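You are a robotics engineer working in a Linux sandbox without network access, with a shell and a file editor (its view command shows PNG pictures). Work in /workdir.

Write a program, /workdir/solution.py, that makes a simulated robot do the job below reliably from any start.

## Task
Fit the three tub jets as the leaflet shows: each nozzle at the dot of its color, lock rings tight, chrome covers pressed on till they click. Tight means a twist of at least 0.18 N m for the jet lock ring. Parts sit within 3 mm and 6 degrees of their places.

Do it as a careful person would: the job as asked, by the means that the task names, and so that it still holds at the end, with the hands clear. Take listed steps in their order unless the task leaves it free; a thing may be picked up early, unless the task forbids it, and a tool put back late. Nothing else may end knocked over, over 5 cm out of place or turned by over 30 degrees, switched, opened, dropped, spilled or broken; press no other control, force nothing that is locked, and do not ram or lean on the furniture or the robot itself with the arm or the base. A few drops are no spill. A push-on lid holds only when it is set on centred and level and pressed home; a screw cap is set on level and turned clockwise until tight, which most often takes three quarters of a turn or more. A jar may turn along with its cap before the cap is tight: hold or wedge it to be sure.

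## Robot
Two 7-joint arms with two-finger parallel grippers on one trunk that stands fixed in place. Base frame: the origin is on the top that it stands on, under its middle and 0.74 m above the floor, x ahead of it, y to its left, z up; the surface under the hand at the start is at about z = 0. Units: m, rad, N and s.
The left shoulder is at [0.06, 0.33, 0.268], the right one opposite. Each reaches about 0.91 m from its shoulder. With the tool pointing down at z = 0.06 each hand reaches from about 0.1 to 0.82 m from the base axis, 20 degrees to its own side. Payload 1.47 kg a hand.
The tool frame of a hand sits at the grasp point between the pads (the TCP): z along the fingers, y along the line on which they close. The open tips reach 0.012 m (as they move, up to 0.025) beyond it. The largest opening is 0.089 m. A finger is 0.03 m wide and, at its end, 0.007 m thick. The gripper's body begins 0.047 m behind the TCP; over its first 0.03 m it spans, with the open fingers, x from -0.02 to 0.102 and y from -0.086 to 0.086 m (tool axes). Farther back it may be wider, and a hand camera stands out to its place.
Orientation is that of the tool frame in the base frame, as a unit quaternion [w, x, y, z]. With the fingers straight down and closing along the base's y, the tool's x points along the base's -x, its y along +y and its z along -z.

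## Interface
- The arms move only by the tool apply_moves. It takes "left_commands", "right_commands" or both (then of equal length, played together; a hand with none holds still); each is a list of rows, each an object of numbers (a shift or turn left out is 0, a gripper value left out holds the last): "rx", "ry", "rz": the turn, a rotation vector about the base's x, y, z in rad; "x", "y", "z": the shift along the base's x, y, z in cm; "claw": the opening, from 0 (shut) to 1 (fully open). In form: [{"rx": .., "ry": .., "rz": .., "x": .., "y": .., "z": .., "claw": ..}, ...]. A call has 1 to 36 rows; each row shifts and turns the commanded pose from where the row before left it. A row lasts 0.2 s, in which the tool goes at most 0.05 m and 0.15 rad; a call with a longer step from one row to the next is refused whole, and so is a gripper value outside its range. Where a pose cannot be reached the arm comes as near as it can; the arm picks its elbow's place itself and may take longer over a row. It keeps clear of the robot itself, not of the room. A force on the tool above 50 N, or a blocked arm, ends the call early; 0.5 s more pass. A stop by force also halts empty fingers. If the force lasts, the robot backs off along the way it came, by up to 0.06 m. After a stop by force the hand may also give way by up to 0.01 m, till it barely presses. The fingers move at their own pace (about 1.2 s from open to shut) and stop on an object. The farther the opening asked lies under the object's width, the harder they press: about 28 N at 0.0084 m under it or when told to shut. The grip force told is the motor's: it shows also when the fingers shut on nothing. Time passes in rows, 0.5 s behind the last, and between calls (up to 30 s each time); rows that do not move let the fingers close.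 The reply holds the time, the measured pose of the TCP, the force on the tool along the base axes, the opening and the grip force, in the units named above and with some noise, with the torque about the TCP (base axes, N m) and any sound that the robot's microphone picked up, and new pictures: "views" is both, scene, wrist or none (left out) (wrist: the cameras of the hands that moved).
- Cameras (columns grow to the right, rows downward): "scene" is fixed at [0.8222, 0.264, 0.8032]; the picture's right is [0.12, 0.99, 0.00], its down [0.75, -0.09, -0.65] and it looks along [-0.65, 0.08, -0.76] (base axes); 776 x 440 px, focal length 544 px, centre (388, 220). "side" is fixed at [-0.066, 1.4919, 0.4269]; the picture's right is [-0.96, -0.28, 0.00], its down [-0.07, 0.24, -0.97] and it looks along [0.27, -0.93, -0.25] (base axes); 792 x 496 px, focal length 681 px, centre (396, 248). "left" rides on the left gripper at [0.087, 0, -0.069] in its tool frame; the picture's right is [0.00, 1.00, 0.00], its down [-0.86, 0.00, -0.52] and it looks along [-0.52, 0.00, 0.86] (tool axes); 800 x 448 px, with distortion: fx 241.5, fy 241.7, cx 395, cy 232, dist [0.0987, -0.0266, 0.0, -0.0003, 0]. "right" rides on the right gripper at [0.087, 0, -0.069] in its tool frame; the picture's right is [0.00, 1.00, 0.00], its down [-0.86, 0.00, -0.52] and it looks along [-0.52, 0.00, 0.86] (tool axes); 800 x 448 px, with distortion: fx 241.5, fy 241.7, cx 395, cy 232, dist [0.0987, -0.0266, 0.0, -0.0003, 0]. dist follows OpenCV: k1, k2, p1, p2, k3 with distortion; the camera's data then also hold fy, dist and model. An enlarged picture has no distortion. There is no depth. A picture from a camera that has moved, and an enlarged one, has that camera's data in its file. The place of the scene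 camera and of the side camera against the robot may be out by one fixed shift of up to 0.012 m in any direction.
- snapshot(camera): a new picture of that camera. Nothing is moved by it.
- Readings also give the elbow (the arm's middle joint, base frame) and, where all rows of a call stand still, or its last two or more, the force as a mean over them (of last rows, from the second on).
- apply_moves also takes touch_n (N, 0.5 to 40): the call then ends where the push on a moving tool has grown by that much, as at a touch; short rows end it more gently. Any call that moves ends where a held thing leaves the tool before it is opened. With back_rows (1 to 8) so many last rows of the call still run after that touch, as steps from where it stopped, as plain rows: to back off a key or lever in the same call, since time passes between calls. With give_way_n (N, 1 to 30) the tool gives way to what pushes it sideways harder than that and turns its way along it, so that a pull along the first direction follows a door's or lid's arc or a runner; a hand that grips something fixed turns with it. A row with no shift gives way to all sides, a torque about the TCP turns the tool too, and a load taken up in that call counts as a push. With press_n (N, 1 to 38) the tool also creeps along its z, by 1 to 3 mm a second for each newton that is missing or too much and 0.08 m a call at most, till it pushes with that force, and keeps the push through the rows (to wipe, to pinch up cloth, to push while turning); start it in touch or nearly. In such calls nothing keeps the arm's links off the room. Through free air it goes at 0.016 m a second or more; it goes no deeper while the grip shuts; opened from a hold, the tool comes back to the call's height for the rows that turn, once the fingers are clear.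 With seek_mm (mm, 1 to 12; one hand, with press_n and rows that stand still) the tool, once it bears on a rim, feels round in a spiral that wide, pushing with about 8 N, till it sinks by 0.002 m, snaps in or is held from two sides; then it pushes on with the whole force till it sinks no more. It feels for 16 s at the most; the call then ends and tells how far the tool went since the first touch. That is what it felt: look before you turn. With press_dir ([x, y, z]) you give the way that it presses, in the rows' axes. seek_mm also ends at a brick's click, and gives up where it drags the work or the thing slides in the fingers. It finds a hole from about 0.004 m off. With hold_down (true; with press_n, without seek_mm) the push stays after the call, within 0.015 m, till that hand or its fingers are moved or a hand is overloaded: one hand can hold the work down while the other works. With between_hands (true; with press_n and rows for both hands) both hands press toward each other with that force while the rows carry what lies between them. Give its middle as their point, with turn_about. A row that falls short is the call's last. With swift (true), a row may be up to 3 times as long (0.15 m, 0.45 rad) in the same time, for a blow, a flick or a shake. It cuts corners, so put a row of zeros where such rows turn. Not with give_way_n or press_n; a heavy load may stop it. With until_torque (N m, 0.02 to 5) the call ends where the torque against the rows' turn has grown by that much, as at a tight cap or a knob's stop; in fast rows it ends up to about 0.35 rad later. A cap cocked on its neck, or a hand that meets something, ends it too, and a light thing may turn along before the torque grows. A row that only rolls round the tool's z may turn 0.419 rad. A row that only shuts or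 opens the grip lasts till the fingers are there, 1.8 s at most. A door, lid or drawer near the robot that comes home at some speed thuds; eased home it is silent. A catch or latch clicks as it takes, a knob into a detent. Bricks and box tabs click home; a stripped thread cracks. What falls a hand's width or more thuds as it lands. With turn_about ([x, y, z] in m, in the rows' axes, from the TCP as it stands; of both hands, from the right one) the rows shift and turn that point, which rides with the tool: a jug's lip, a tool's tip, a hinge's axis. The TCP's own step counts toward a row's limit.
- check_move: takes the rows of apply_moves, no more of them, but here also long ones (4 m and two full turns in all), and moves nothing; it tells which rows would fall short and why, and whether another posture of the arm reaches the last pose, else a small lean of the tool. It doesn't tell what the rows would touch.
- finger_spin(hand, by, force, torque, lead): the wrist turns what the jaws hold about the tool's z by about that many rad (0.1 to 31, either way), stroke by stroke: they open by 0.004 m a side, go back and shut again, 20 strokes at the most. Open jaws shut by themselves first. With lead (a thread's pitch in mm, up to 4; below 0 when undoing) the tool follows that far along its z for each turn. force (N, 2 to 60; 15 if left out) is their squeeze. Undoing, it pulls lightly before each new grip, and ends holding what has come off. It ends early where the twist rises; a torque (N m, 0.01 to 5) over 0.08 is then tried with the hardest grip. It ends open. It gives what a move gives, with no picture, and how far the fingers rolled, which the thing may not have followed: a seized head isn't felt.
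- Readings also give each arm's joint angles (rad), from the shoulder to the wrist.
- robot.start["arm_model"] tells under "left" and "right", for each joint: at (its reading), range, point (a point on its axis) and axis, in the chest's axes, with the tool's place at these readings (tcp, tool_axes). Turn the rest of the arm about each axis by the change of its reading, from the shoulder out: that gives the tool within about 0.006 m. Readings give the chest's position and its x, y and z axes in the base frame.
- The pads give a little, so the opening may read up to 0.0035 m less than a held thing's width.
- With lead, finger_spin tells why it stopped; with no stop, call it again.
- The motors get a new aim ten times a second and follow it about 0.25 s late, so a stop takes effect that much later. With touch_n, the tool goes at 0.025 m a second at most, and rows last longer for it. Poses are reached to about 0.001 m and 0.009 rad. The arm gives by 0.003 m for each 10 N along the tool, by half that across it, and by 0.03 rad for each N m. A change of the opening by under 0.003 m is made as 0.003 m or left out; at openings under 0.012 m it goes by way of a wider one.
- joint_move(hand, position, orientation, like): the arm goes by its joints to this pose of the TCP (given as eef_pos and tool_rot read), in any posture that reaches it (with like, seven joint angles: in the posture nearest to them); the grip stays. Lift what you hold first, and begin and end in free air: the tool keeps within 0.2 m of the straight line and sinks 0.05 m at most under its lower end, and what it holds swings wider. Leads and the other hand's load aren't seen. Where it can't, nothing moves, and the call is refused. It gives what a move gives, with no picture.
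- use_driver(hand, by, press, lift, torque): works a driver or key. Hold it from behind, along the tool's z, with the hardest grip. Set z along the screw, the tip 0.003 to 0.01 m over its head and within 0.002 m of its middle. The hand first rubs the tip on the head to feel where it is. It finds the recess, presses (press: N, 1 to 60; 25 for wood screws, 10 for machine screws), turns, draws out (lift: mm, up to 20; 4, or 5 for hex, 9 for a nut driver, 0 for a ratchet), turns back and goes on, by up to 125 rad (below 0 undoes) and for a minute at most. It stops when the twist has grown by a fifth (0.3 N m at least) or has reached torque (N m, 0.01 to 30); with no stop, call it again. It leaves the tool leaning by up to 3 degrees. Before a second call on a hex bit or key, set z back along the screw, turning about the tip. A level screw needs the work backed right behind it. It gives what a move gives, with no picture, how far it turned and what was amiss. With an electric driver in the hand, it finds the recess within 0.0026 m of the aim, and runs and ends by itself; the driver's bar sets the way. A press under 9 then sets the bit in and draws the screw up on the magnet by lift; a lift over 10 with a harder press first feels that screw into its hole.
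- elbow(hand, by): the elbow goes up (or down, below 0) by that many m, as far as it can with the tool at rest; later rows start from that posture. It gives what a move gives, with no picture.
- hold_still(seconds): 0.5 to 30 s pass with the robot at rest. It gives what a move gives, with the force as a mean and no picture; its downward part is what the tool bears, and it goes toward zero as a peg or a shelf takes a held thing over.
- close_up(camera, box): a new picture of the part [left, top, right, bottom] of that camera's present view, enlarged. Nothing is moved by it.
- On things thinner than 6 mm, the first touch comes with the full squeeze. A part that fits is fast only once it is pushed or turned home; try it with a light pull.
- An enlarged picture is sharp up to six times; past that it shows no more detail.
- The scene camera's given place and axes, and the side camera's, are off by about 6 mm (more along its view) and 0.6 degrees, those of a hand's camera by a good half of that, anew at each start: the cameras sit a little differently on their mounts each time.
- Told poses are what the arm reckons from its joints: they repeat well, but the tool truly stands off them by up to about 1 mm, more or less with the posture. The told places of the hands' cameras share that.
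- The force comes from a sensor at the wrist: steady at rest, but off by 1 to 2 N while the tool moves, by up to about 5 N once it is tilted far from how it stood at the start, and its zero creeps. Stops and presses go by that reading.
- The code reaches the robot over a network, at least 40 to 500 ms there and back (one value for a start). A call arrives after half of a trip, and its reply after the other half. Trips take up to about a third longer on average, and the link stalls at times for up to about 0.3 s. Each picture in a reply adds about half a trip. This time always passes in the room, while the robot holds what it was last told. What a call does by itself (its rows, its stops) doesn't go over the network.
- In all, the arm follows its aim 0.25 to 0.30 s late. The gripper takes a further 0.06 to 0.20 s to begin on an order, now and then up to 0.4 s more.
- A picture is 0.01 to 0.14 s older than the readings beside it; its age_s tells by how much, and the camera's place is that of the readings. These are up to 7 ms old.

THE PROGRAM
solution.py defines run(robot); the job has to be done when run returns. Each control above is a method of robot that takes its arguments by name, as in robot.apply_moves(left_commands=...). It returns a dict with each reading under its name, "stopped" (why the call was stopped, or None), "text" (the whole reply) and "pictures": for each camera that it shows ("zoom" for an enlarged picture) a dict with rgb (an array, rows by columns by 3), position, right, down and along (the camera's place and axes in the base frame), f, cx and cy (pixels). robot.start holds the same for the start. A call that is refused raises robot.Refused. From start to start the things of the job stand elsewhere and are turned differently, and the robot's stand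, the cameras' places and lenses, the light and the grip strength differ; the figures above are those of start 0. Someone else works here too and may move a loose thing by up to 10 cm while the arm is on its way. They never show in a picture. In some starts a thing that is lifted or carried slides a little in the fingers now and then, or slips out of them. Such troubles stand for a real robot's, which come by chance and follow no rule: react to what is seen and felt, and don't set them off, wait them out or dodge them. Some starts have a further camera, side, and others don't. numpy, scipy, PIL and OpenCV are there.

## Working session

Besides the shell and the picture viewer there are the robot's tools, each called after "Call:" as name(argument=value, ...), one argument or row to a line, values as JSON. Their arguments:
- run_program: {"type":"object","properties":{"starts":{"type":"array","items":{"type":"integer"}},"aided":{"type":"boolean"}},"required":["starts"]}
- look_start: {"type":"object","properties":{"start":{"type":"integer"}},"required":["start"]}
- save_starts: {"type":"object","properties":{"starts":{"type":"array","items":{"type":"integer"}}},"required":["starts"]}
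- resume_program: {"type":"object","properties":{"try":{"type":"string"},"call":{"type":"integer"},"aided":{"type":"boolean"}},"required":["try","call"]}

Start 0 reads:
clock: 0.0
left_eef_pos: [0.1862, 0.7104, 0.31]
left_tool_rot: [0.001, -0.001, 1.0, 0.002]
left_force: [0.0, 0.0, 0.0]
left_ft_torque: [0.0, 0.0, 0.0]
left_grip_width: 0.0888
left_finger_force: 0.1
left_joint angles: [-1.189, -0.269, -0.056, 2.084, -0.016, 1.323, 1.906]
left_elbow: [0.0472, 0.3061, 0.5641]
right_eef_pos: [0.3886, 0.0436, 0.3422]
right_tool_rot: [0.001, 0.001, 1.0, -0.001]
right_force: [0.0, 0.0, 0.0]
right_ft_torque: [0.0, 0.0, 0.0]
right_grip_width: 0.0888
right_finger_force: 0.0
right_joint angles: [0.773, 0.068, 0.08, 1.634, -0.007, 1.44, -2.285]
right_elbow: [0.1079, -0.2768, 0.557]
chest position: [0.0002, 0.0, 0.2678]
chest axes: [[1.0, -0.0004, 0.0], [0.0004, 1.0, 0.0], [0.0, 0.0, 1.0]]
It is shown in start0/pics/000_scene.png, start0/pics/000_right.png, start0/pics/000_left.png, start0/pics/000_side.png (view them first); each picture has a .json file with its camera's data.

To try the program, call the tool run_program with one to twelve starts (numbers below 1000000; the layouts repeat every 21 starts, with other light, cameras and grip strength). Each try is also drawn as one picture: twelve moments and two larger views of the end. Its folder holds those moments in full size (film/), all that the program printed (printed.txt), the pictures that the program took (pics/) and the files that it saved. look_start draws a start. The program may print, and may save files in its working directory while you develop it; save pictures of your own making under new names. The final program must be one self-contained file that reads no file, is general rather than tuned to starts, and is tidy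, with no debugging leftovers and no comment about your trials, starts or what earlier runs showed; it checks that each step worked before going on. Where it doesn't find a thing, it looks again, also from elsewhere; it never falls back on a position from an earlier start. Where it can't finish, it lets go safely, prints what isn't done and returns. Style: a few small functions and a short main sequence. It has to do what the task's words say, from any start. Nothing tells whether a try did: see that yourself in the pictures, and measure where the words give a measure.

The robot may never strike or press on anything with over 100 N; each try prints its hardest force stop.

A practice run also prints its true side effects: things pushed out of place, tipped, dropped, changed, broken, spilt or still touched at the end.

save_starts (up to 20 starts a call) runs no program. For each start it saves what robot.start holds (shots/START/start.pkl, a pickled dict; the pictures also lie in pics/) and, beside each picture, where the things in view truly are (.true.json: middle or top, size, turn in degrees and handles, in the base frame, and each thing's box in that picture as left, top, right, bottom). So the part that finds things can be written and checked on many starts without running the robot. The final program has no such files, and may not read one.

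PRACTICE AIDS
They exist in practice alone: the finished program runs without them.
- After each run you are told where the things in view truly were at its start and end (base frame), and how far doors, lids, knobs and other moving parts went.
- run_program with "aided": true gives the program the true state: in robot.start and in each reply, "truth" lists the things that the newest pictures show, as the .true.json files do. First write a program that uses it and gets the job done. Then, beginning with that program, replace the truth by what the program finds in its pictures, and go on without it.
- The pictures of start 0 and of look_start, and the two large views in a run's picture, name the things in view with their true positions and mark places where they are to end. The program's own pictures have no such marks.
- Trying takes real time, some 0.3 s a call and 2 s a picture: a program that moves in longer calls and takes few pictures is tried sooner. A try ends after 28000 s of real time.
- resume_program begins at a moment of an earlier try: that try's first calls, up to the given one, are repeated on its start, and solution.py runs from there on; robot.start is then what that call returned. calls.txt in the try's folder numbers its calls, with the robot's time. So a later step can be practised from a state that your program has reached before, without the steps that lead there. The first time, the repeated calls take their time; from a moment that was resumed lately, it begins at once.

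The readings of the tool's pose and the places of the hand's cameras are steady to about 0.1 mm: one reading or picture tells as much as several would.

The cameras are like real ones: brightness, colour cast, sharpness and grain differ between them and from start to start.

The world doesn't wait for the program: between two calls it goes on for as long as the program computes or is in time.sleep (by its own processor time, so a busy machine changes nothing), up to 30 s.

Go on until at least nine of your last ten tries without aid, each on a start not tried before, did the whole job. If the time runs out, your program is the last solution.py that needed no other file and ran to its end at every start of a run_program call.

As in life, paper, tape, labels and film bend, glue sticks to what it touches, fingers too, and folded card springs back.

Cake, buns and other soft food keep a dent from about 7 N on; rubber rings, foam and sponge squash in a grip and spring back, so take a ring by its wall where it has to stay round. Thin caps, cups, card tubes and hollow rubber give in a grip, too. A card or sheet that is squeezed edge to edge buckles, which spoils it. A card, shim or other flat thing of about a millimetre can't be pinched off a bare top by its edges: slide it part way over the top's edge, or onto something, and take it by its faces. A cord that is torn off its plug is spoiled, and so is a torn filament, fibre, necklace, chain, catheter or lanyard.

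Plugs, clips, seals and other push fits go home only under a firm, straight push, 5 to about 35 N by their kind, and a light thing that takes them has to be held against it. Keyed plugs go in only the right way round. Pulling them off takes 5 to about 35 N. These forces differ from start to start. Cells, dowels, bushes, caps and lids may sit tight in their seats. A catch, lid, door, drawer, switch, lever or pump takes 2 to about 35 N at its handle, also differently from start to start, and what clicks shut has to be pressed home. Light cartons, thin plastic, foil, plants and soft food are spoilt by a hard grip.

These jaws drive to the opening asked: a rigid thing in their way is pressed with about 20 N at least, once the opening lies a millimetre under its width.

```bash
cd /workdir; ls -laR . | head -60; cat start0/pics/*.json
```

```text
.:
total 16
drwxr-xr-x  4 agent agent 4096 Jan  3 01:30 .
drwxr-xr-x 22 root  root  4096 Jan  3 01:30 ..
drwxr-xr-x  2 agent agent 4096 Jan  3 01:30 pics
drwxr-xr-x  3 agent agent 4096 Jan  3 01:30 start0

./pics:
total 8
drwxr-xr-x 2 agent agent 4096 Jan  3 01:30 .
drwxr-xr-x 4 agent agent 4096 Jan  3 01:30 ..

./start0:
total 12
drwxr-xr-x 3 agent agent 4096 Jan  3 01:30 .
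drwxr-xr-x 4 agent agent 4096 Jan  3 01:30 ..
drwxr-xr-x 2 agent agent 4096 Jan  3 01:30 pics

./start0/pics:
total 2204
drwxr-xr-x 2 agent agent   4096 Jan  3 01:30 .
drwxr-xr-x 3 agent agent   4096 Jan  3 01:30 ..
-rw-r--r-- 1 agent agent    268 Jan  1  1970 000_left.json
-rw-r--r-- 1 agent agent 498850 Jan  1  1970 000_left.png
-rw-r--r-- 1 agent agent    272 Jan  1  1970 000_right.json
-rw-r--r-- 1 agent agent 552944 Jan  1  1970 000_right.png
-rw-r--r-- 1 agent agent    196 Jan  1  1970 000_scene.json
-rw-r--r-- 1 agent agent 535395 Jan  1  1970 000_scene.png
-rw-r--r-- 1 agent agent    198 Jan  1  1970 000_side.json
-rw-r--r-- 1 agent agent 642797 Jan  1  1970 000_side.png
{"position": [0.0987, 0.7102, 0.379], "right": [-0.0013, 1.0, 0.0022], "down": [0.8552, -0.0, 0.5182], "along": [0.5182, 0.0026, -0.8552], "f": 241.5, "cx": 395.0, "cy": 232.0, "fy": 241.7, "dist": [0.0987, -0.0266, 0.0, -0.0003, 0], "model": "radial", "age_s": 0.032}{"position": [0.3023, 0.0441, 0.411], "right": [0.0032, 1.0, -0.0021], "down": [0.8547, -0.0017, 0.5192], "along": [0.5192, -0.0034, -0.8547], "f": 241.5, "cx": 395.0, "cy": 232.0, "fy": 241.7, "dist": [0.0987, -0.0266, 0.0, -0.0003, 0], "model": "radial", "age_s": 0.032}{"position": [0.8222, 0.264, 0.8032], "right": [0.1223, 0.9925, 0.0], "down": [0.7536, -0.0929, -0.6507], "along": [-0.6458, 0.0796, -0.7593], "f": 543.8, "cx": 388.0, "cy": 220.0, "age_s": 0.049}{"position": [-0.066, 1.4919, 0.4269], "right": [-0.9589, -0.2837, 0.0], "down": [-0.071, 0.2398, -0.9682], "along": [0.2747, -0.9284, -0.2501], "f": 681.4, "cx": 396.0, "cy": 248.0, "age_s": 0.038}
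```

View /workdir/start0/pics/000_scene.png

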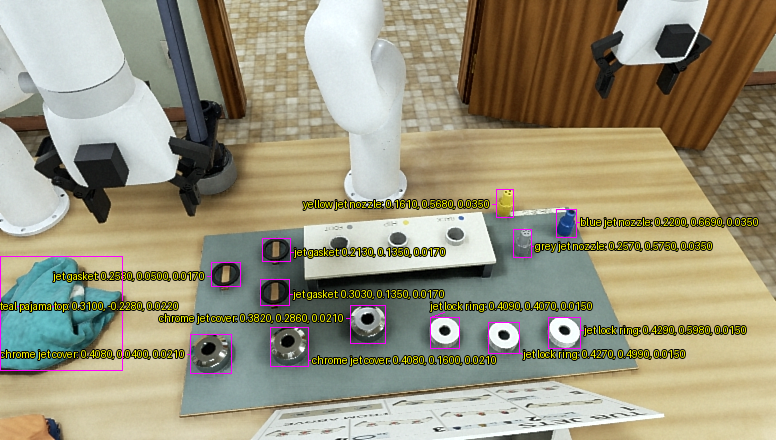

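View /workdir/start0/pics/000_right.png

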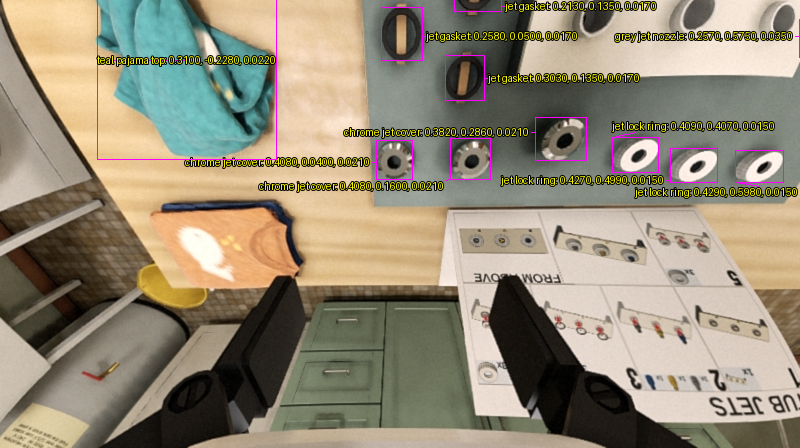

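View /workdir/start0/pics/000_left.png

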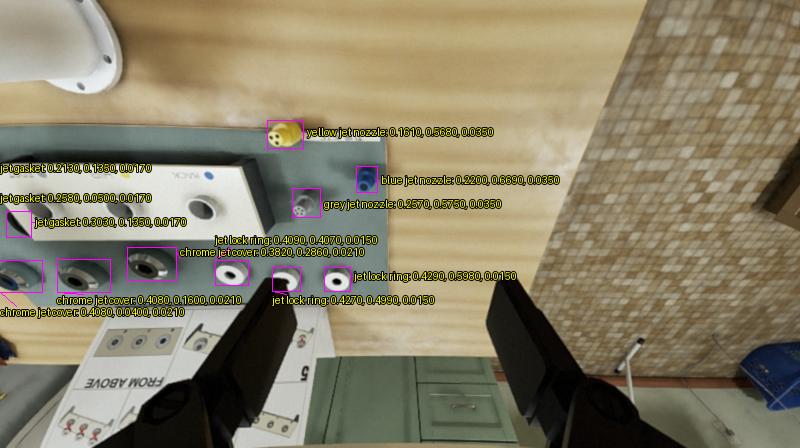

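View /workdir/start0/pics/000_side.png

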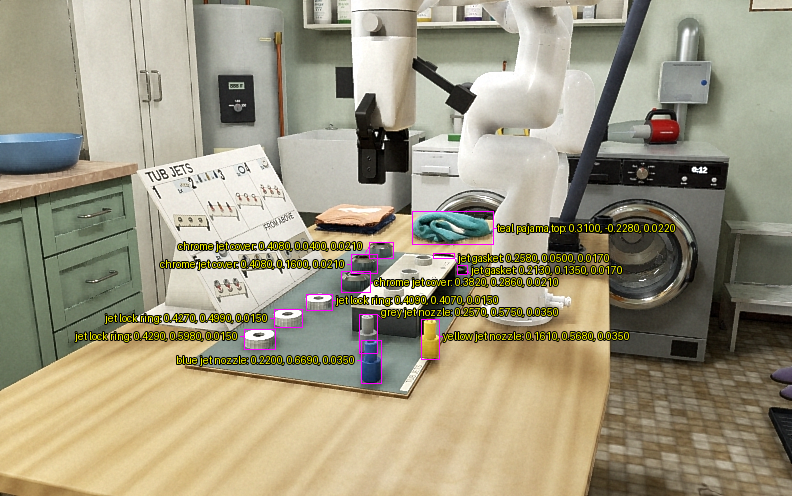

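Call:
save_starts(
  starts=[0,1,2,3,4,5,6,7,8,9,10],
)

```text
shots/0: start.pkl, pics/000_scene.true.json, pics/000_right.true.json, pics/000_left.true.json, pics/000_side.true.json
shots/1: start.pkl, pics/000_scene.true.json, pics/000_right.true.json, pics/000_left.true.json, pics/000_side.true.json
shots/2: start.pkl, pics/000_scene.true.json, pics/000_right.true.json, pics/000_left.true.json, pics/000_side.true.json
shots/3: start.pkl, pics/000_scene.true.json, pics/000_right.true.json, pics/000_left.true.json, pics/000_side.true.json
shots/4: start.pkl, pics/000_scene.true.json, pics/000_right.true.json, pics/000_left.true.json, pics/000_side.true.json
shots/5: start.pkl, pics/000_scene.true.json, pics/000_right.true.json, pics/000_left.true.json, pics/000_side.true.json
shots/6: start.pkl, pics/000_scene.true.json, pics/000_right.true.json, pics/000_left.true.json, pics/000_side.true.json
shots/7: start.pkl, pics/000_scene.true.json, pics/000_right.true.json, pics/000_left.true.json, pics/000_side.true.json
shots/8: start.pkl, pics/000_scene.true.json, pics/000_right.true.json, pics/000_left.true.json, pics/000_side.true.json
shots/9: start.pkl, pics/000_scene.true.json, pics/000_right.true.json, pics/000_left.true.json, pics/000_side.true.json
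shots/10: start.pkl, pics/000_scene.true.json, pics/000_right.true.json, pics/000_left.true.json, pics/000_side.true.json
```

```bash
cd /workdir; nproc; free -g; python3 -c "import cv2, numpy, scipy; print(cv2.__version__, numpy.__version__, scipy.__version__)"; python3 --version; pip list 2>/dev/null | head -50
```

```text
2
               total        used        free      shared  buff/cache   available
Mem:               3           0           3           0           0           3
Swap:              0           0           0
4.12.0 2.3.5 1.16.1
Python 3.13.15
```

```bash
cd /workdir; ls -R shots | head -40; cat shots/0/pics/000_scene.true.json; python3 -c "
import pickle
s=pickle.load(open('shots/0/start.pkl','rb'))
for k,v in s.items():
    if k=='pictures':
        for c,p in v.items(): print(c,{a:(b if a!='rgb' else b.shape) for a,b in p.items()})
    else: print(k,':',v)
"
```

```text
shots:
0
1
10
2
3
4
5
6
7
8
9

shots/0:
pics
start.pkl

shots/0/pics:
000_left.json
000_left.png
000_left.true.json
000_right.json
000_right.png
000_right.true.json
000_scene.json
000_scene.png
000_scene.true.json
000_side.json
000_side.png
000_side.true.json

shots/1:
pics
start.pkl

shots/1/pics:
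000_left.json
000_left.png
000_left.true.json
000_right.json
{"time_s": 0.0, "things": [{"name": "blue jet nozzle", "centre": [0.22, 0.669, 0.035], "size": [0.027, 0.027, 0.056], "yaw": -157.0, "tilt": 0, "foot_top_z": [0.007, 0.063], "box": [556, 209, 576, 237]}, {"name": "jet gasket", "centre": [0.213, 0.135, 0.017], "size": [0.048, 0.048, 0.005], "yaw": -90.0, "tilt": 0, "foot_top_z": [0.014, 0.019], "box": [262, 238, 290, 261]}, {"name": "yellow jet nozzle", "centre": [0.161, 0.568, 0.035], "size": [0.027, 0.027, 0.056], "yaw": 11.0, "tilt": 0, "foot_top_z": [0.007, 0.063], "box": [496, 189, 513, 217]}, {"name": "jet gasket", "centre": [0.258, 0.05, 0.017], "size": [0.048, 0.048, 0.005], "yaw": -90.0, "tilt": 0, "foot_top_z": [0.014, 0.019], "box": [211, 262, 240, 286]}, {"name": "grey jet nozzle", "centre": [0.257, 0.575, 0.035], "size": [0.027, 0.027, 0.056], "yaw": 31.0, "tilt": 0, "foot_top_z": [0.007, 0.063], "box": [513, 229, 531, 257]}, {"name": "jet gasket", "centre": [0.303, 0.135, 0.017], "size": [0.048, 0.048, 0.005], "yaw": -90.0, "tilt": 0, "foot_top_z": [0.014, 0.019], "box": [260, 279, 289, 305]}, {"name": "jet lock ring", "centre": [0.429, 0.598, 0.015], "size": [0.046, 0.046, 0.015], "yaw": -170.0, "tilt": 0, "foot_top_z": [0.007, 0.022], "box": [548, 317, 580, 348]}, {"name": "chrome jet cover", "centre": [0.382, 0.286, 0.021], "size": [0.055, 0.055, 0.027], "yaw": 135.0, "tilt": 0, "foot_top_z": [0.007, 0.034], "box": [350, 305, 385, 343]}, {"name": "jet lock ring", "centre": [0.427, 0.499, 0.015], "size": [0.046, 0.046, 0.015], "yaw": 41.0, "tilt": 0, "foot_top_z": [0.007, 0.022], "box": [488, 322, 519, 353]}, {"name": "chrome jet cover", "centre": [0.408, 0.16, 0.021], "size": [0.055, 0.055, 0.027], "yaw": -16.0, "tilt": 0, "foot_top_z": [0.007,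 0.034], "box": [270, 327, 308, 366]}, {"name": "jet lock ring", "centre": [0.409, 0.407, 0.015], "size": [0.046, 0.046, 0.015], "yaw": -1.0, "tilt": 0, "foot_top_z": [0.007, 0.022], "box": [430, 317, 459, 348]}, {"name": "chrome jet cover", "centre": [0.408, 0.04, 0.021], "size": [0.055, 0.055, 0.027], "yaw": -62.0, "tilt": 0, "foot_top_z": [0.007, 0.034], "box": [190, 334, 231, 373]}, {"name": "teal pajama top", "centre": [0.31, -0.228, 0.022], "corners": [[0.328, -0.339, 0.015], [0.405, -0.225, 0.017], [0.279, -0.122, 0.01], [0.193, -0.284, 0.005]], "top_z": 0.065, "own_corners": [[0.333, -0.279, 0.003], [0.304, -0.224, 0.002], [0.372, -0.196, 0.001], [0.195, -0.272, 0.002]], "lies_open": 0.22, "neck": [0.275, -0.183, 0.002], "box": [0, 256, 122, 370]}]}stopped : None
text : clock: 0.0
left_eef_pos: [0.1862, 0.7104, 0.31]
left_tool_rot: [0.001, -0.001, 1.0, 0.002]
left_force: [0.0, 0.0, 0.0]
left_ft_torque: [0.0, 0.0, 0.0]
left_grip_width: 0.0888
left_finger_force: 0.1
left_joint angles: [-1.189, -0.269, -0.056, 2.084, -0.016, 1.323, 1.906]
left_elbow: [0.0472, 0.3061, 0.5641]
right_eef_pos: [0.3886, 0.0436, 0.3422]
right_tool_rot: [0.001, 0.001, 1.0, -0.001]
right_force: [0.0, 0.0, 0.0]
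right_ft_torque: [0.0, 0.0, 0.0]
right_grip_width: 0.0888
right_finger_force: 0.0
right_joint angles: [0.773, 0.068, 0.08, 1.634, -0.007, 1.44, -2.285]
right_elbow: [0.1079, -0.2768, 0.557]
chest position: [0.0002, 0.0, 0.2678]
chest axes: [[1.0, -0.0004, 0.0], [0.0004, 1.0, 0.0], [0.0, 0.0, 1.0]]
clock : 0.0
left_eef_pos : [0.1862, 0.7104, 0.31]
left_tool_rot : [0.001, -0.001, 1.0, 0.002]
left_force : [0.0, 0.0, 0.0]
left_ft_torque : [0.0, 0.0, 0.0]
left_grip_width : 0.0888
left_finger_force : 0.1
left_joint angles : [-1.189, -0.269, -0.056, 2.084, -0.016, 1.323, 1.906]
left_elbow : [0.0472, 0.3061, 0.5641]
right_eef_pos : [0.3886, 0.0436, 0.3422]
right_tool_rot : [0.001, 0.001, 1.0, -0.001]
right_force : [0.0, 0.0, 0.0]
right_ft_torque : [0.0, 0.0, 0.0]
right_grip_width : 0.0888
right_finger_force : 0.0
right_joint angles : [0.773, 0.068, 0.08, 1.634, -0.007, 1.44, -2.285]
right_elbow : [0.1079, -0.2768, 0.557]
chest position : [0.0002, 0.0, 0.2678]
chest axes : [[1.0, -0.0004, 0.0], [0.0004, 1.0, 0.0], [0.0, 0.0, 1.0]]
scene {'position': array([0.8222, 0.264 , 0.8032]), 'right': array([0.1223, 0.9925, 0.    ]), 'down': array([ 0.7536, -0.0929, -0.6507]), 'along': array([-0.6458,  0.0796, -0.7593]), 'f': 543.8, 'cx': 388.0, 'cy': 220.0, 'age_s': 0.049, 'rgb': (440, 776, 3)}
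right {'position': array([0.3023, 0.0441, 0.411 ]), 'right': array([ 0.0032,  1.    , -0.0021]), 'down': array([ 0.8547, -0.0017,  0.5192]), 'along': array([ 0.5192, -0.0034, -0.8547]), 'f': 241.5, 'cx': 395.0, 'cy': 232.0, 'fy': 241.7, 'dist': array([ 0.0987, -0.0266,  0.    , -0.0003,  0.    ]), 'model': 'radial', 'age_s': 0.032, 'rgb': (448, 800, 3)}
left {'position': array([0.0987, 0.7102, 0.379 ]), 'right': array([-0.0013,  1.    ,  0.0022]), 'down': array([ 0.8552, -0.    ,  0.5182]), 'along': array([ 0.5182,  0.0026, -0.8552]), 'f': 241.5, 'cx': 395.0, 'cy': 232.0, 'fy': 241.7, 'dist': array([ 0.0987, -0.0266,  0.    , -0.0003,  0.    ]), 'model': 'radial', 'age_s': 0.032, 'rgb': (448, 800, 3)}
side {'position': array([-0.066 ,  1.4919,  0.4269]), 'right': array([-0.9589, -0.2837,  0.    ]), 'down': array([-0.071 ,  0.2398, -0.9682]), 'along': array([ 0.2747, -0.9284, -0.2501]), 'f': 681.4, 'cx': 396.0, 'cy': 248.0, 'age_s': 0.038, 'rgb': (496, 792, 3)}
arm_model : {'left': {'at': [-1.18857, -0.26861, -0.05498, 2.0834, -0.01501, 1.32366, 1.90625], 'range': [[-3.05433, 3.05433], [-2.02458, 2.05949], [-3.05433, 3.05433], [-0.05236, 3.15905], [-3.05433, 3.05433], [-1.65806, 3.10669], [-3.05433, 3.05433]], 'point': [[0.06, 0.33, 0.0], [0.06, 0.33, 0.0], [0.031, 0.2579, 0.2825], [0.0472, 0.3058, 0.2964], [0.1608, 0.638, 0.2888], [0.1608, 0.638, 0.2888], [0.1857, 0.7101, 0.192]], 'axis': [[0.0, 0.0, -1.0], [-0.9278, 0.373, 0.0], [0.099, 0.2462, -0.9641], [-0.9462, 0.3232, -0.0146], [-0.317, -0.9171, 0.2419], [-0.9451, 0.3267, 0.0], [-0.0009, -0.0026, 1.0]], 'slides': [False, False, False, False, False, False, False], 'tcp': [0.1858, 0.7105, 0.0422], 'tool_axes': [[-1.0, -0.0026, -0.0009], [-0.0026, 1.0, 0.0026], [0.0009, 0.0026, -1.0]]}, 'right': {'at': [0.77336, 0.0672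, 0.08116, 1.63433, -0.00785, 1.44007, -2.28464], 'range': [[-3.05433, 3.05433], [-2.02458, 2.05949], [-3.05433, 3.05433], [-0.05236, 3.15905], [-3.05433, 3.05433], [-1.65806, 3.10669], [-3.05433, 3.05433]], 'point': [[0.06, -0.33, 0.0], [0.06, -0.33, 0.0], [0.0741, -0.3162, 0.2924], [0.1085, -0.2767, 0.2889], [0.3383, -0.0131, 0.3211], [0.3383, -0.0131, 0.3211], [0.3883, 0.0441, 0.2241]], 'axis': [[0.0, 0.0, 1.0], [-0.6986, 0.7155, 0.0], [0.0481, 0.047, 0.9977], [-0.7541, 0.6567, 0.0054], [0.6506, 0.7482, -0.1303], [-0.7548, 0.656, -0.0023], [0.0018, -0.0014, -1.0]], 'slides': [False, False, False, False, False, False, False], 'tcp': [0.3886, 0.0439, 0.0743], 'tool_axes': [[-1.0, 0.0016, -0.0019], [0.0016, 1.0, -0.0014], [0.0018, -0.0014, -1.0]]}}
```

Call:
save_starts(
  starts=[11,12,13,14,15,16,17,18,19,20],
)

```text
shots/11: start.pkl, pics/000_scene.true.json, pics/000_right.true.json, pics/000_left.true.json, pics/000_side.true.json
shots/12: start.pkl, pics/000_scene.true.json, pics/000_right.true.json, pics/000_left.true.json, pics/000_side.true.json
shots/13: start.pkl, pics/000_scene.true.json, pics/000_right.true.json, pics/000_left.true.json, pics/000_side.true.json
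shots/14: start.pkl, pics/000_scene.true.json, pics/000_right.true.json, pics/000_left.true.json, pics/000_side.true.json
shots/15: start.pkl, pics/000_scene.true.json, pics/000_right.true.json, pics/000_left.true.json, pics/000_side.true.json
shots/16: start.pkl, pics/000_scene.true.json, pics/000_right.true.json, pics/000_left.true.json, pics/000_side.true.json
shots/17: start.pkl, pics/000_scene.true.json, pics/000_right.true.json, pics/000_left.true.json, pics/000_side.true.json
shots/18: start.pkl, pics/000_scene.true.json, pics/000_right.true.json, pics/000_left.true.json, pics/000_side.true.json
shots/19: start.pkl, pics/000_scene.true.json, pics/000_right.true.json, pics/000_left.true.json, pics/000_side.true.json
shots/20: start.pkl, pics/000_scene.true.json, pics/000_right.true.json, pics/000_left.true.json, pics/000_side.true.json
```

```bash
cd /workdir; mkdir -p dev; cat > dev/montage.py <<'EOF'
import pickle, numpy as np, cv2, sys
for grp in range(4):
    ims=[]
    for s in range(grp*6,min(21,grp*6+6)):
        st=pickle.load(open(f'shots/{s}/start.pkl','rb'))
        im=st['pictures']['scene']['rgb'][:,:,::-1].copy()
        im=cv2.resize(im,(776,440))
        cv2.putText(im,str(s),(10,30),0,1,(0,0,255),2)
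        ims.append(im)
    while len(ims)<6: ims.append(np.zeros_like(ims[0]))
    cv2.imwrite(f'dev/m{grp}.png',np.vstack([np.hstack(ims[i:i+2]) for i in (0,2,4)]))
for s in range(21):
    st=pickle.load(open(f'shots/{s}/start.pkl','rb'))
    p=st['pictures']
    print(s,list(p),st['left_eef_pos'],st['right_eef_pos'],p['scene']['position'],p['scene']['f'],p['scene']['rgb'].shape,p['left']['f'],p['left']['rgb'].shape, st['chest position'])
EOF
python3 dev/montage.py
```

```text
0 ['scene', 'right', 'left', 'side'] [0.1862, 0.7104, 0.31] [0.3886, 0.0436, 0.3422] [0.8222 0.264  0.8032] 543.8 (440, 776, 3) 241.5 (448, 800, 3) [0.0002, 0.0, 0.2678]
1 ['scene', 'right', 'left', 'side'] [0.3687, 0.524, 0.3262] [0.4593, 0.0562, 0.2725] [-0.1286  0.9736  0.6106] 604.4 (440, 776, 3) 241.5 (448, 800, 3) [-0.0, 0.0, 0.2678]
2 ['scene', 'right', 'left', 'side'] [0.3694, 0.4236, 0.3583] [0.3896, 0.0423, 0.3519] [0.0277 0.8649 0.8522] 458.4 (440, 776, 3) 241.5 (448, 800, 3) [0.0, -0.0, 0.2679]
3 ['scene', 'right', 'left', 'side'] [0.3666, 0.4045, 0.3046] [0.3889, 0.0492, 0.3364] [0.0373 0.9538 0.6009] 521.4 (440, 776, 3) 241.5 (448, 800, 3) [-0.0001, 0.0, 0.2682]
4 ['scene', 'right', 'left', 'side'] [0.3843, 0.5437, 0.3774] [0.4617, 0.0266, 0.3197] [0.0788 0.8588 0.8022] 515.9 (440, 776, 3) 241.5 (448, 800, 3) [-0.0002, 0.0001, 0.268]
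5 ['scene', 'right', 'left', 'side'] [0.3402, 0.5241, 0.3772] [0.4627, 0.0021, 0.3747] [0.0724 0.9794 0.7538] 447.4 (440, 776, 3) 241.5 (448, 800, 3) [-0.0001, -0.0001, 0.2682]
6 ['scene', 'right', 'left', 'side'] [0.3514, 0.3937, 0.3249] [0.3911, 0.0221, 0.3741] [0.0314 0.9121 0.8086] 500.1 (440, 776, 3) 241.5 (448, 800, 3) [-0.0, 0.0001, 0.2679]
7 ['scene', 'right', 'left', 'side'] [0.376, 0.5189, 0.3082] [0.4627, 0.0099, 0.3204] [0.8143 0.0639 0.7759] 500.7 (440, 776, 3) 241.5 (448, 800, 3) [-0.0002, -0.0, 0.2677]
8 ['scene', 'right', 'left', 'side'] [0.3838, 0.4342, 0.3492] [0.3869, 0.0591, 0.2903] [0.0443 0.9366 0.7665] 503.1 (440, 776, 3) 241.5 (448, 800, 3) [-0.0001, -0.0, 0.2681]
9 ['scene', 'right', 'left', 'side'] [0.1866, 0.7098, 0.3663] [0.4626, 0.0034, 0.3129] [0.8863 0.1466 0.7647] 532.8 (440, 776, 3) 241.5 (448, 800, 3) [0.0001, -0.0, 0.2682]
10 ['scene', 'right', 'left', 'side'] [0.406, 0.5052, 0.3305] [0.4554, 0.0809, 0.2806] [-0.1205  0.9915  0.7727] 483.4 (440, 776, 3) 241.5 (448, 800, 3) [-0.0001, -0.0, 0.2681]
11 ['scene', 'right', 'left', 'side'] [0.4255, 0.4387, 0.2701] [0.3901, 0.0335, 0.3585] [0.0751 0.8869 0.8202] 496.9 (440, 776, 3) 241.5 (448, 800, 3) [-0.0001, -0.0001, 0.2681]
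12 ['scene', 'right', 'left', 'side'] [0.0685, 0.7302, 0.2897] [0.3172, 0.0439, 0.377] [ 0.597  -0.2653  0.6064] 501.8 (440, 776, 3) 241.5 (448, 800, 3) [-0.0, 0.0001, 0.2679]
13 ['scene', 'right', 'left', 'side'] [0.3599, 0.5297, 0.313] [0.3867, 0.0604, 0.3054] [-0.0701  0.9209  0.7155] 522.9 (440, 776, 3) 241.5 (448, 800, 3) [-0.0001, 0.0001, 0.268]
14 ['scene', 'right', 'left', 'side'] [0.3965, 0.4127, 0.3496] [0.3859, 0.0665, 0.3634] [-0.0805  1.0225  0.624 ] 496.3 (440, 776, 3) 241.5 (448, 800, 3) [0.0001, -0.0002, 0.2681]
15 ['scene', 'right', 'left', 'side'] [0.3443, 0.4855, 0.3532] [0.4623, 0.011, 0.3675] [0.8151 0.2775 0.785 ] 572.7 (440, 776, 3) 241.5 (448, 800, 3) [0.0, 0.0002, 0.2681]
16 ['scene', 'right', 'left', 'side'] [0.3143, 0.4312, 0.3772] [0.3859, 0.0646, 0.3509] [-0.0817  1.0994  0.6529] 515.1 (440, 776, 3) 241.5 (448, 800, 3) [-0.0002, -0.0, 0.2679]
17 ['scene', 'right', 'left', 'side'] [0.1864, 0.71, 0.3613] [0.4623, 0.0194, 0.3349] [0.9062 0.3789 0.7951] 599.1 (440, 776, 3) 241.5 (448, 800, 3) [-0.0001, 0.0, 0.2679]
18 ['scene', 'right', 'left', 'side'] [0.3205, 0.4249, 0.3772] [0.3856, 0.0672, 0.3589] [0.0724 1.0131 0.6313] 527.0 (440, 776, 3) 241.5 (448, 800, 3) [0.0, 0.0001, 0.2681]
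19 ['scene', 'right', 'left', 'side'] [0.4216, 0.4828, 0.2884] [0.3887, 0.0485, 0.2942] [-0.0241  0.8938  0.8554] 462.7 (440, 776, 3) 241.5 (448, 800, 3) [0.0, -0.0001, 0.268]
20 ['scene', 'right', 'left', 'side'] [0.4243, 0.442, 0.3455] [0.3887, 0.0478, 0.3254] [0.0472 1.0157 0.6426] 535.2 (440, 776, 3) 241.5 (448, 800, 3) [-0.0, 0.0001, 0.268]
```

View /workdir/dev/m0.png

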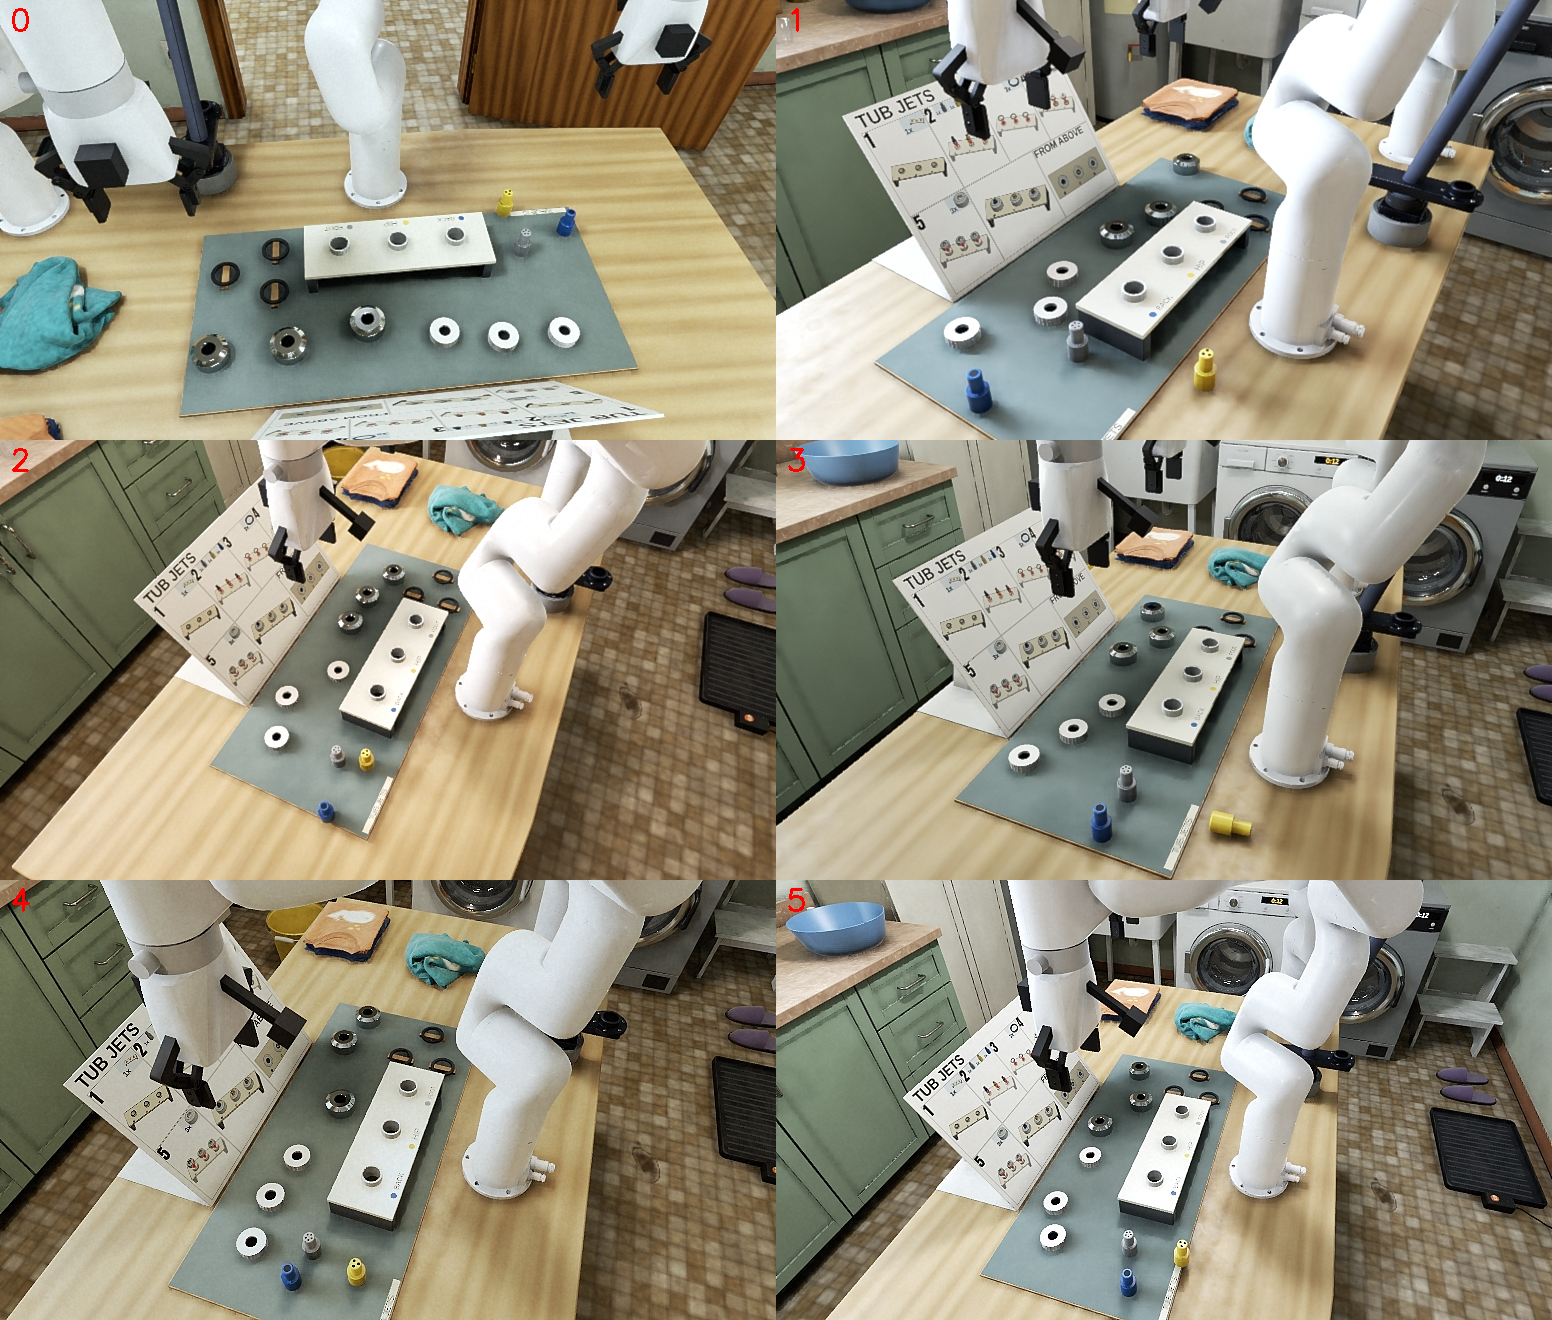

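View /workdir/dev/m1.png

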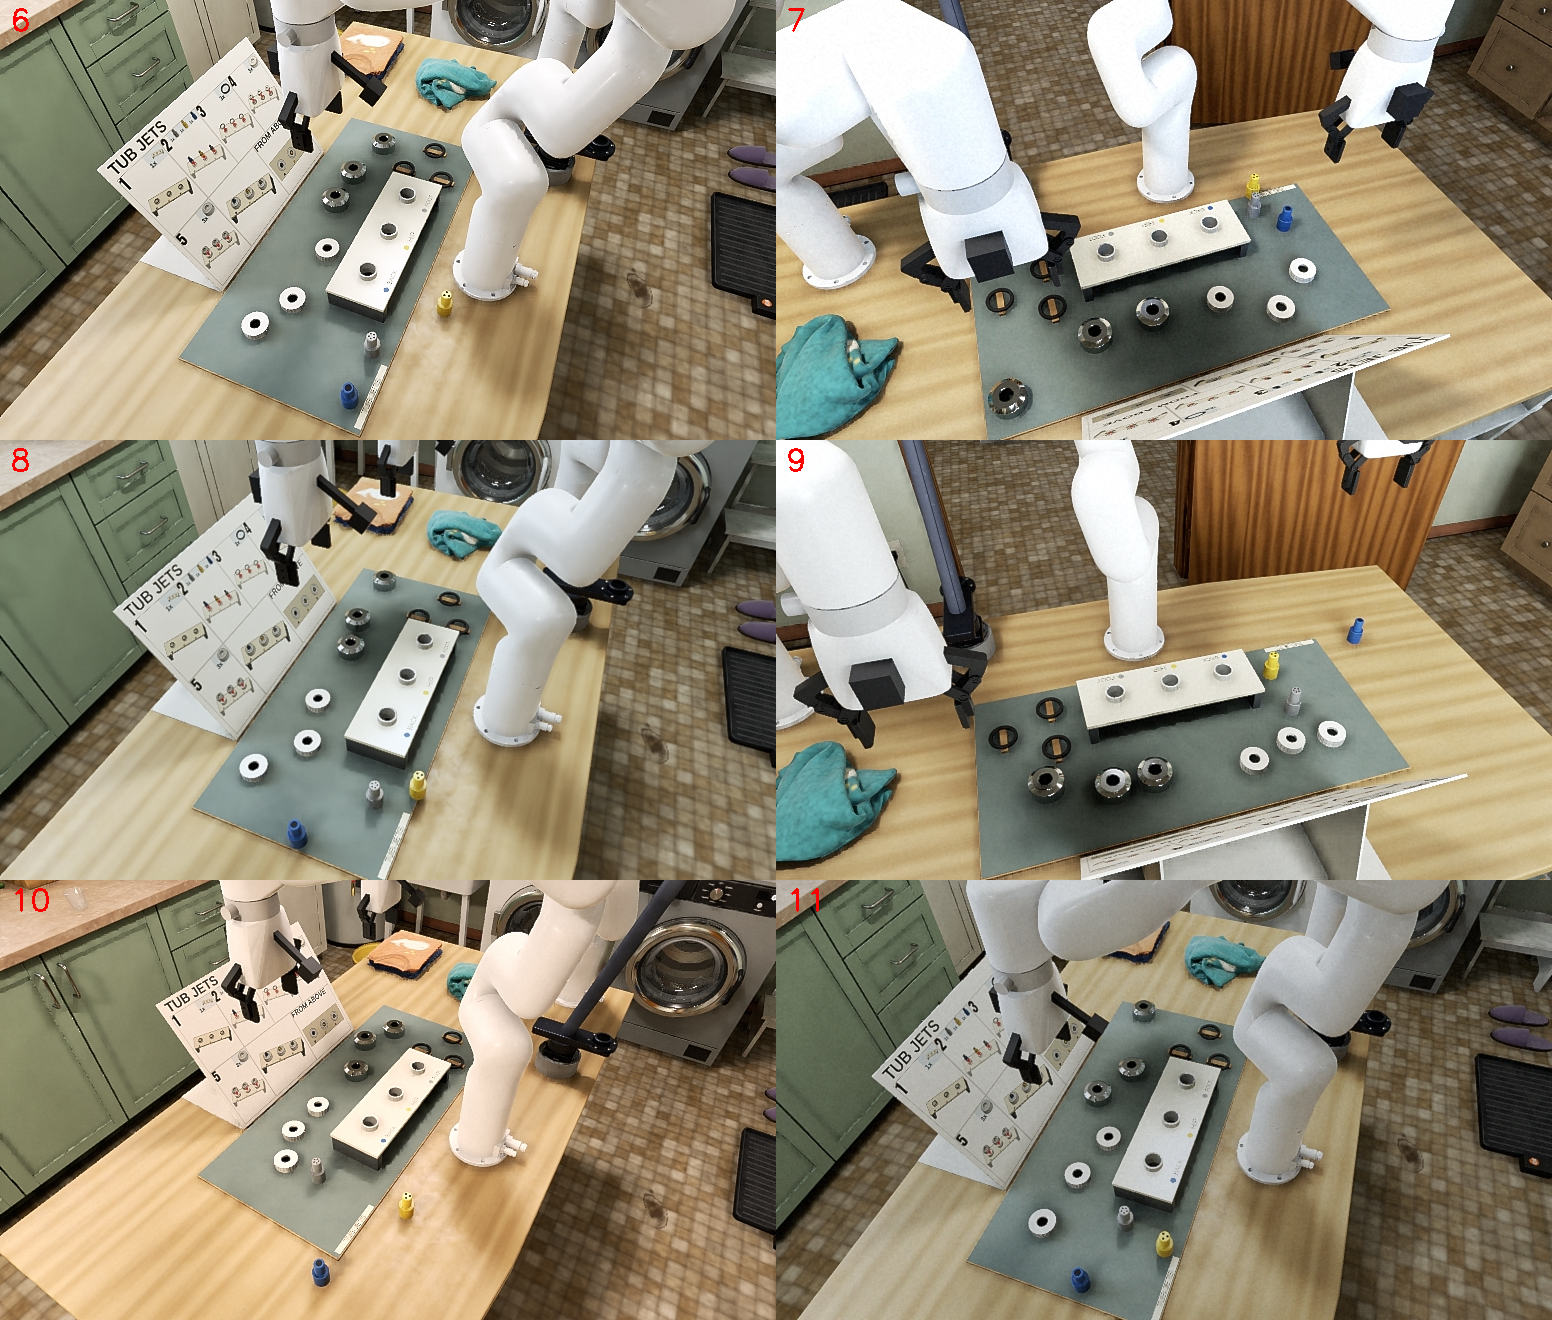

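```bash
cd /workdir; cat > dev/truth.py <<'EOF'
import json,glob
def truth(s):
    out=[]
    for f in glob.glob(f'/workdir/shots/{s}/pics/000_*.true.json'):
        for t in json.load(open(f))['things']:
            if not any(o['name']==t['name'] and o['centre']==t['centre'] for o in out): out.append(t)
    return sorted(out,key=lambda t:(t['name'],t['centre'][1]))
if __name__=='__main__':
  for s in range(21):
    T=truth(s)
    print(s,' '.join(f"{t['name'].replace('jet ','').replace('chrome ','').replace('lock ','')[:3]}({t['centre'][0]*1000:.0f},{t['centre'][1]*1000:.0f}"+(f",z{t['centre'][2]} T{t['tilt']}" if t.get('tilt') else '')+(f",Y{t['yaw']:.0f}" if 'gasket' in t['name'] else '')+")" for t in T if 'jet' in t['name']), [t['name'] for t in T if 'jet' not in t['name']])
EOF
python3 dev/truth.py
```

```text
0 blu(220,669) cov(408,40) cov(408,160) cov(382,286) gre(257,575) gas(258,50,Y-90) gas(213,135,Y-90) gas(303,135,Y-90) rin(409,407) rin(427,499) rin(429,598) yel(161,568) ['teal pajama top']
1 blu(325,674) cov(423,19) cov(366,205) cov(393,301) gre(277,546) gas(258,50,Y-90) gas(213,135,Y-90) gas(303,135,Y-90) rin(403,430) rin(361,505) rin(433,604) pan(253,350) tub(328,350) tub(600,350) yel(116,491) ['teal pajama top']
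2 blu(241,691) cov(375,95) cov(403,190) cov(403,280) gre(270,591) gas(258,50,Y-90) gas(213,135,Y-90) gas(303,135,Y-90) rin(366,411) rin(434,511) rin(403,600) pan(253,350) tub(328,350) tub(600,350) yel(218,575) ['teal pajama top']
3 blu(268,575) cov(436,-2) cov(375,90) cov(424,179) gre(265,501) gas(258,-50,Y-90) gas(213,35,Y-90) gas(303,35,Y-90) rin(374,330) rin(403,415) rin(443,498) pan(253,250) tub(328,250) tub(600,250) yel(110,499,z0.014 T90) []
4 blu(317,634) cov(410,42) cov(431,133) cov(375,293) gre(307,580) gas(258,50,Y-90) gas(213,135,Y-90) gas(303,135,Y-90) rin(403,430) rin(412,516) rin(403,600) pan(253,350) tub(600,350) yel(226,596) ['folded pajama top', 'teal pajama top']
5 blu(236,649) cov(417,79) cov(371,196) cov(435,303) gre(259,581) gas(258,50,Y-90) gas(213,135,Y-90) gas(303,135,Y-90) rin(418,398) rin(434,529) rin(403,600) pan(253,350) tub(328,350) tub(601,352) yel(164,572) ['teal pajama top']
6 blu(195,656) cov(378,75) cov(403,190) cov(403,280) gre(196,564) gas(258,50,Y-90) gas(213,135,Y-90) gas(303,135,Y-90) rin(361,404) rin(368,530) rin(403,600) pan(253,350) tub(328,350) tub(600,350) yel(108,438) ['teal pajama top']
7 blu(265,509) cov(444,-59) cov(383,93) cov(376,196) gre(211,467) gas(258,-50,Y-90) gas(213,35,Y-90) gas(303,35,Y-90) rin(384,319) rin(437,411) rin(377,488) pan(253,250) tub(328,250) tub(600,250) yel(162,489) []
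8 blu(307,684) cov(422,45) cov(425,196) cov(403,280) gre(222,581) gas(258,50,Y-90) gas(213,135,Y-90) gas(303,135,Y-90) rin(403,430) rin(376,523) rin(437,602) pan(253,350) tub(328,350) tub(600,350) yel(163,539) ['teal pajama top']
9 blu(181,778) cov(374,110) cov(405,211) cov(403,280) gre(330,559) gas(258,50,Y-90) gas(213,135,Y-90) gas(303,135,Y-90) rin(419,447) rin(397,525) rin(403,600) tub(600,350) yel(235,560) ['folded pajama top', 'folded pajama top', 'teal pajama top']
10 blu(163,739) cov(403,100) cov(442,181) cov(396,290) gre(287,582) gas(258,50,Y-90) gas(213,135,Y-90) gas(303,135,Y-90) rin(403,430) rin(403,515) rin(365,585) pan(253,350) tub(328,350) tub(600,350) yel(106,557) ['teal pajama top']
11 blu(296,672) cov(428,32) cov(386,219) cov(428,305) gre(267,553) gas(258,50,Y-90) gas(213,135,Y-90) gas(303,135,Y-90) rin(364,400) rin(386,494) rin(403,600) pan(253,350) tub(328,350) tub(600,350) yel(189,574) ['teal pajama top']
12 blu(234,638) cov(379,80) cov(403,190) cov(376,296) gre(260,584) gas(258,50,Y-90) gas(213,135,Y-90) gas(303,135,Y-90) rin(421,426) rin(403,515) rin(403,600) yel(109,530) ['teal pajama top']
13 blu(234,646) cov(422,53) cov(374,197) cov(430,279) gre(328,585) gas(258,50,Y-90) gas(213,135,Y-90) gas(303,135,Y-90) rin(403,430) rin(403,515) rin(421,590) pan(253,350) tub(328,350) tub(600,350) yel(109,558) ['teal pajama top']
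14 blu(248,692) cov(386,98) cov(394,197) cov(403,280) gre(266,567) gas(258,50,Y-90) gas(213,135,Y-90) gas(303,135,Y-90) rin(361,439) rin(418,534) rin(403,600) pan(253,350) tub(328,350) tub(600,350) yel(107,585,z0.014 T90) []
15 blu(320,528) cov(434,-10) cov(375,75) cov(425,201) gre(271,440) gas(258,-50,Y-90) gas(213,35,Y-90) gas(303,35,Y-90) rin(410,301) rin(434,416) rin(403,500) pan(253,250) tub(328,250) tub(600,250) yel(200,477) []
16 blu(212,765) cov(405,69) cov(416,199) cov(370,303) gre(327,595) gas(258,50,Y-90) gas(213,135,Y-90) gas(303,135,Y-90) rin(436,433) rin(435,524) rin(403,600) pan(253,350) tub(328,350) tub(600,350) yel(187,600) ['teal pajama top']
17 blu(304,756) cov(424,75) cov(382,160) cov(429,266) gre(267,594) gas(258,50,Y-90) gas(213,135,Y-90) gas(303,135,Y-90) rin(403,430) rin(403,515) rin(419,581) tub(600,350) yel(209,544) ['folded pajama top', 'folded pajama top', 'teal pajama top']
18 blu(229,617) cov(416,74) cov(417,167) cov(365,289) gre(221,547) gas(258,50,Y-90) gas(213,135,Y-90) gas(303,135,Y-90) rin(403,430) rin(418,518) rin(403,600) pan(253,350) tub(328,350) tub(600,350) yel(116,603) []
19 blu(276,751,z0.014 T90) cov(414,59) cov(403,190) cov(443,279) gre(308,602) gas(258,50,Y-90) gas(213,135,Y-90) gas(303,135,Y-90) rin(394,414) rin(397,497) rin(405,573) pan(253,350) tub(328,350) tub(600,350) yel(117,508,z0.014 T90) ['teal pajama top']
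20 blu(356,659) cov(437,-4) cov(417,84) cov(443,200) gre(324,475) gas(258,-50,Y-90) gas(213,35,Y-90) gas(303,35,Y-90) rin(428,338) rin(414,430) rin(403,500) pan(253,250) tub(328,250) tub(600,250) yel(243,446) []
```

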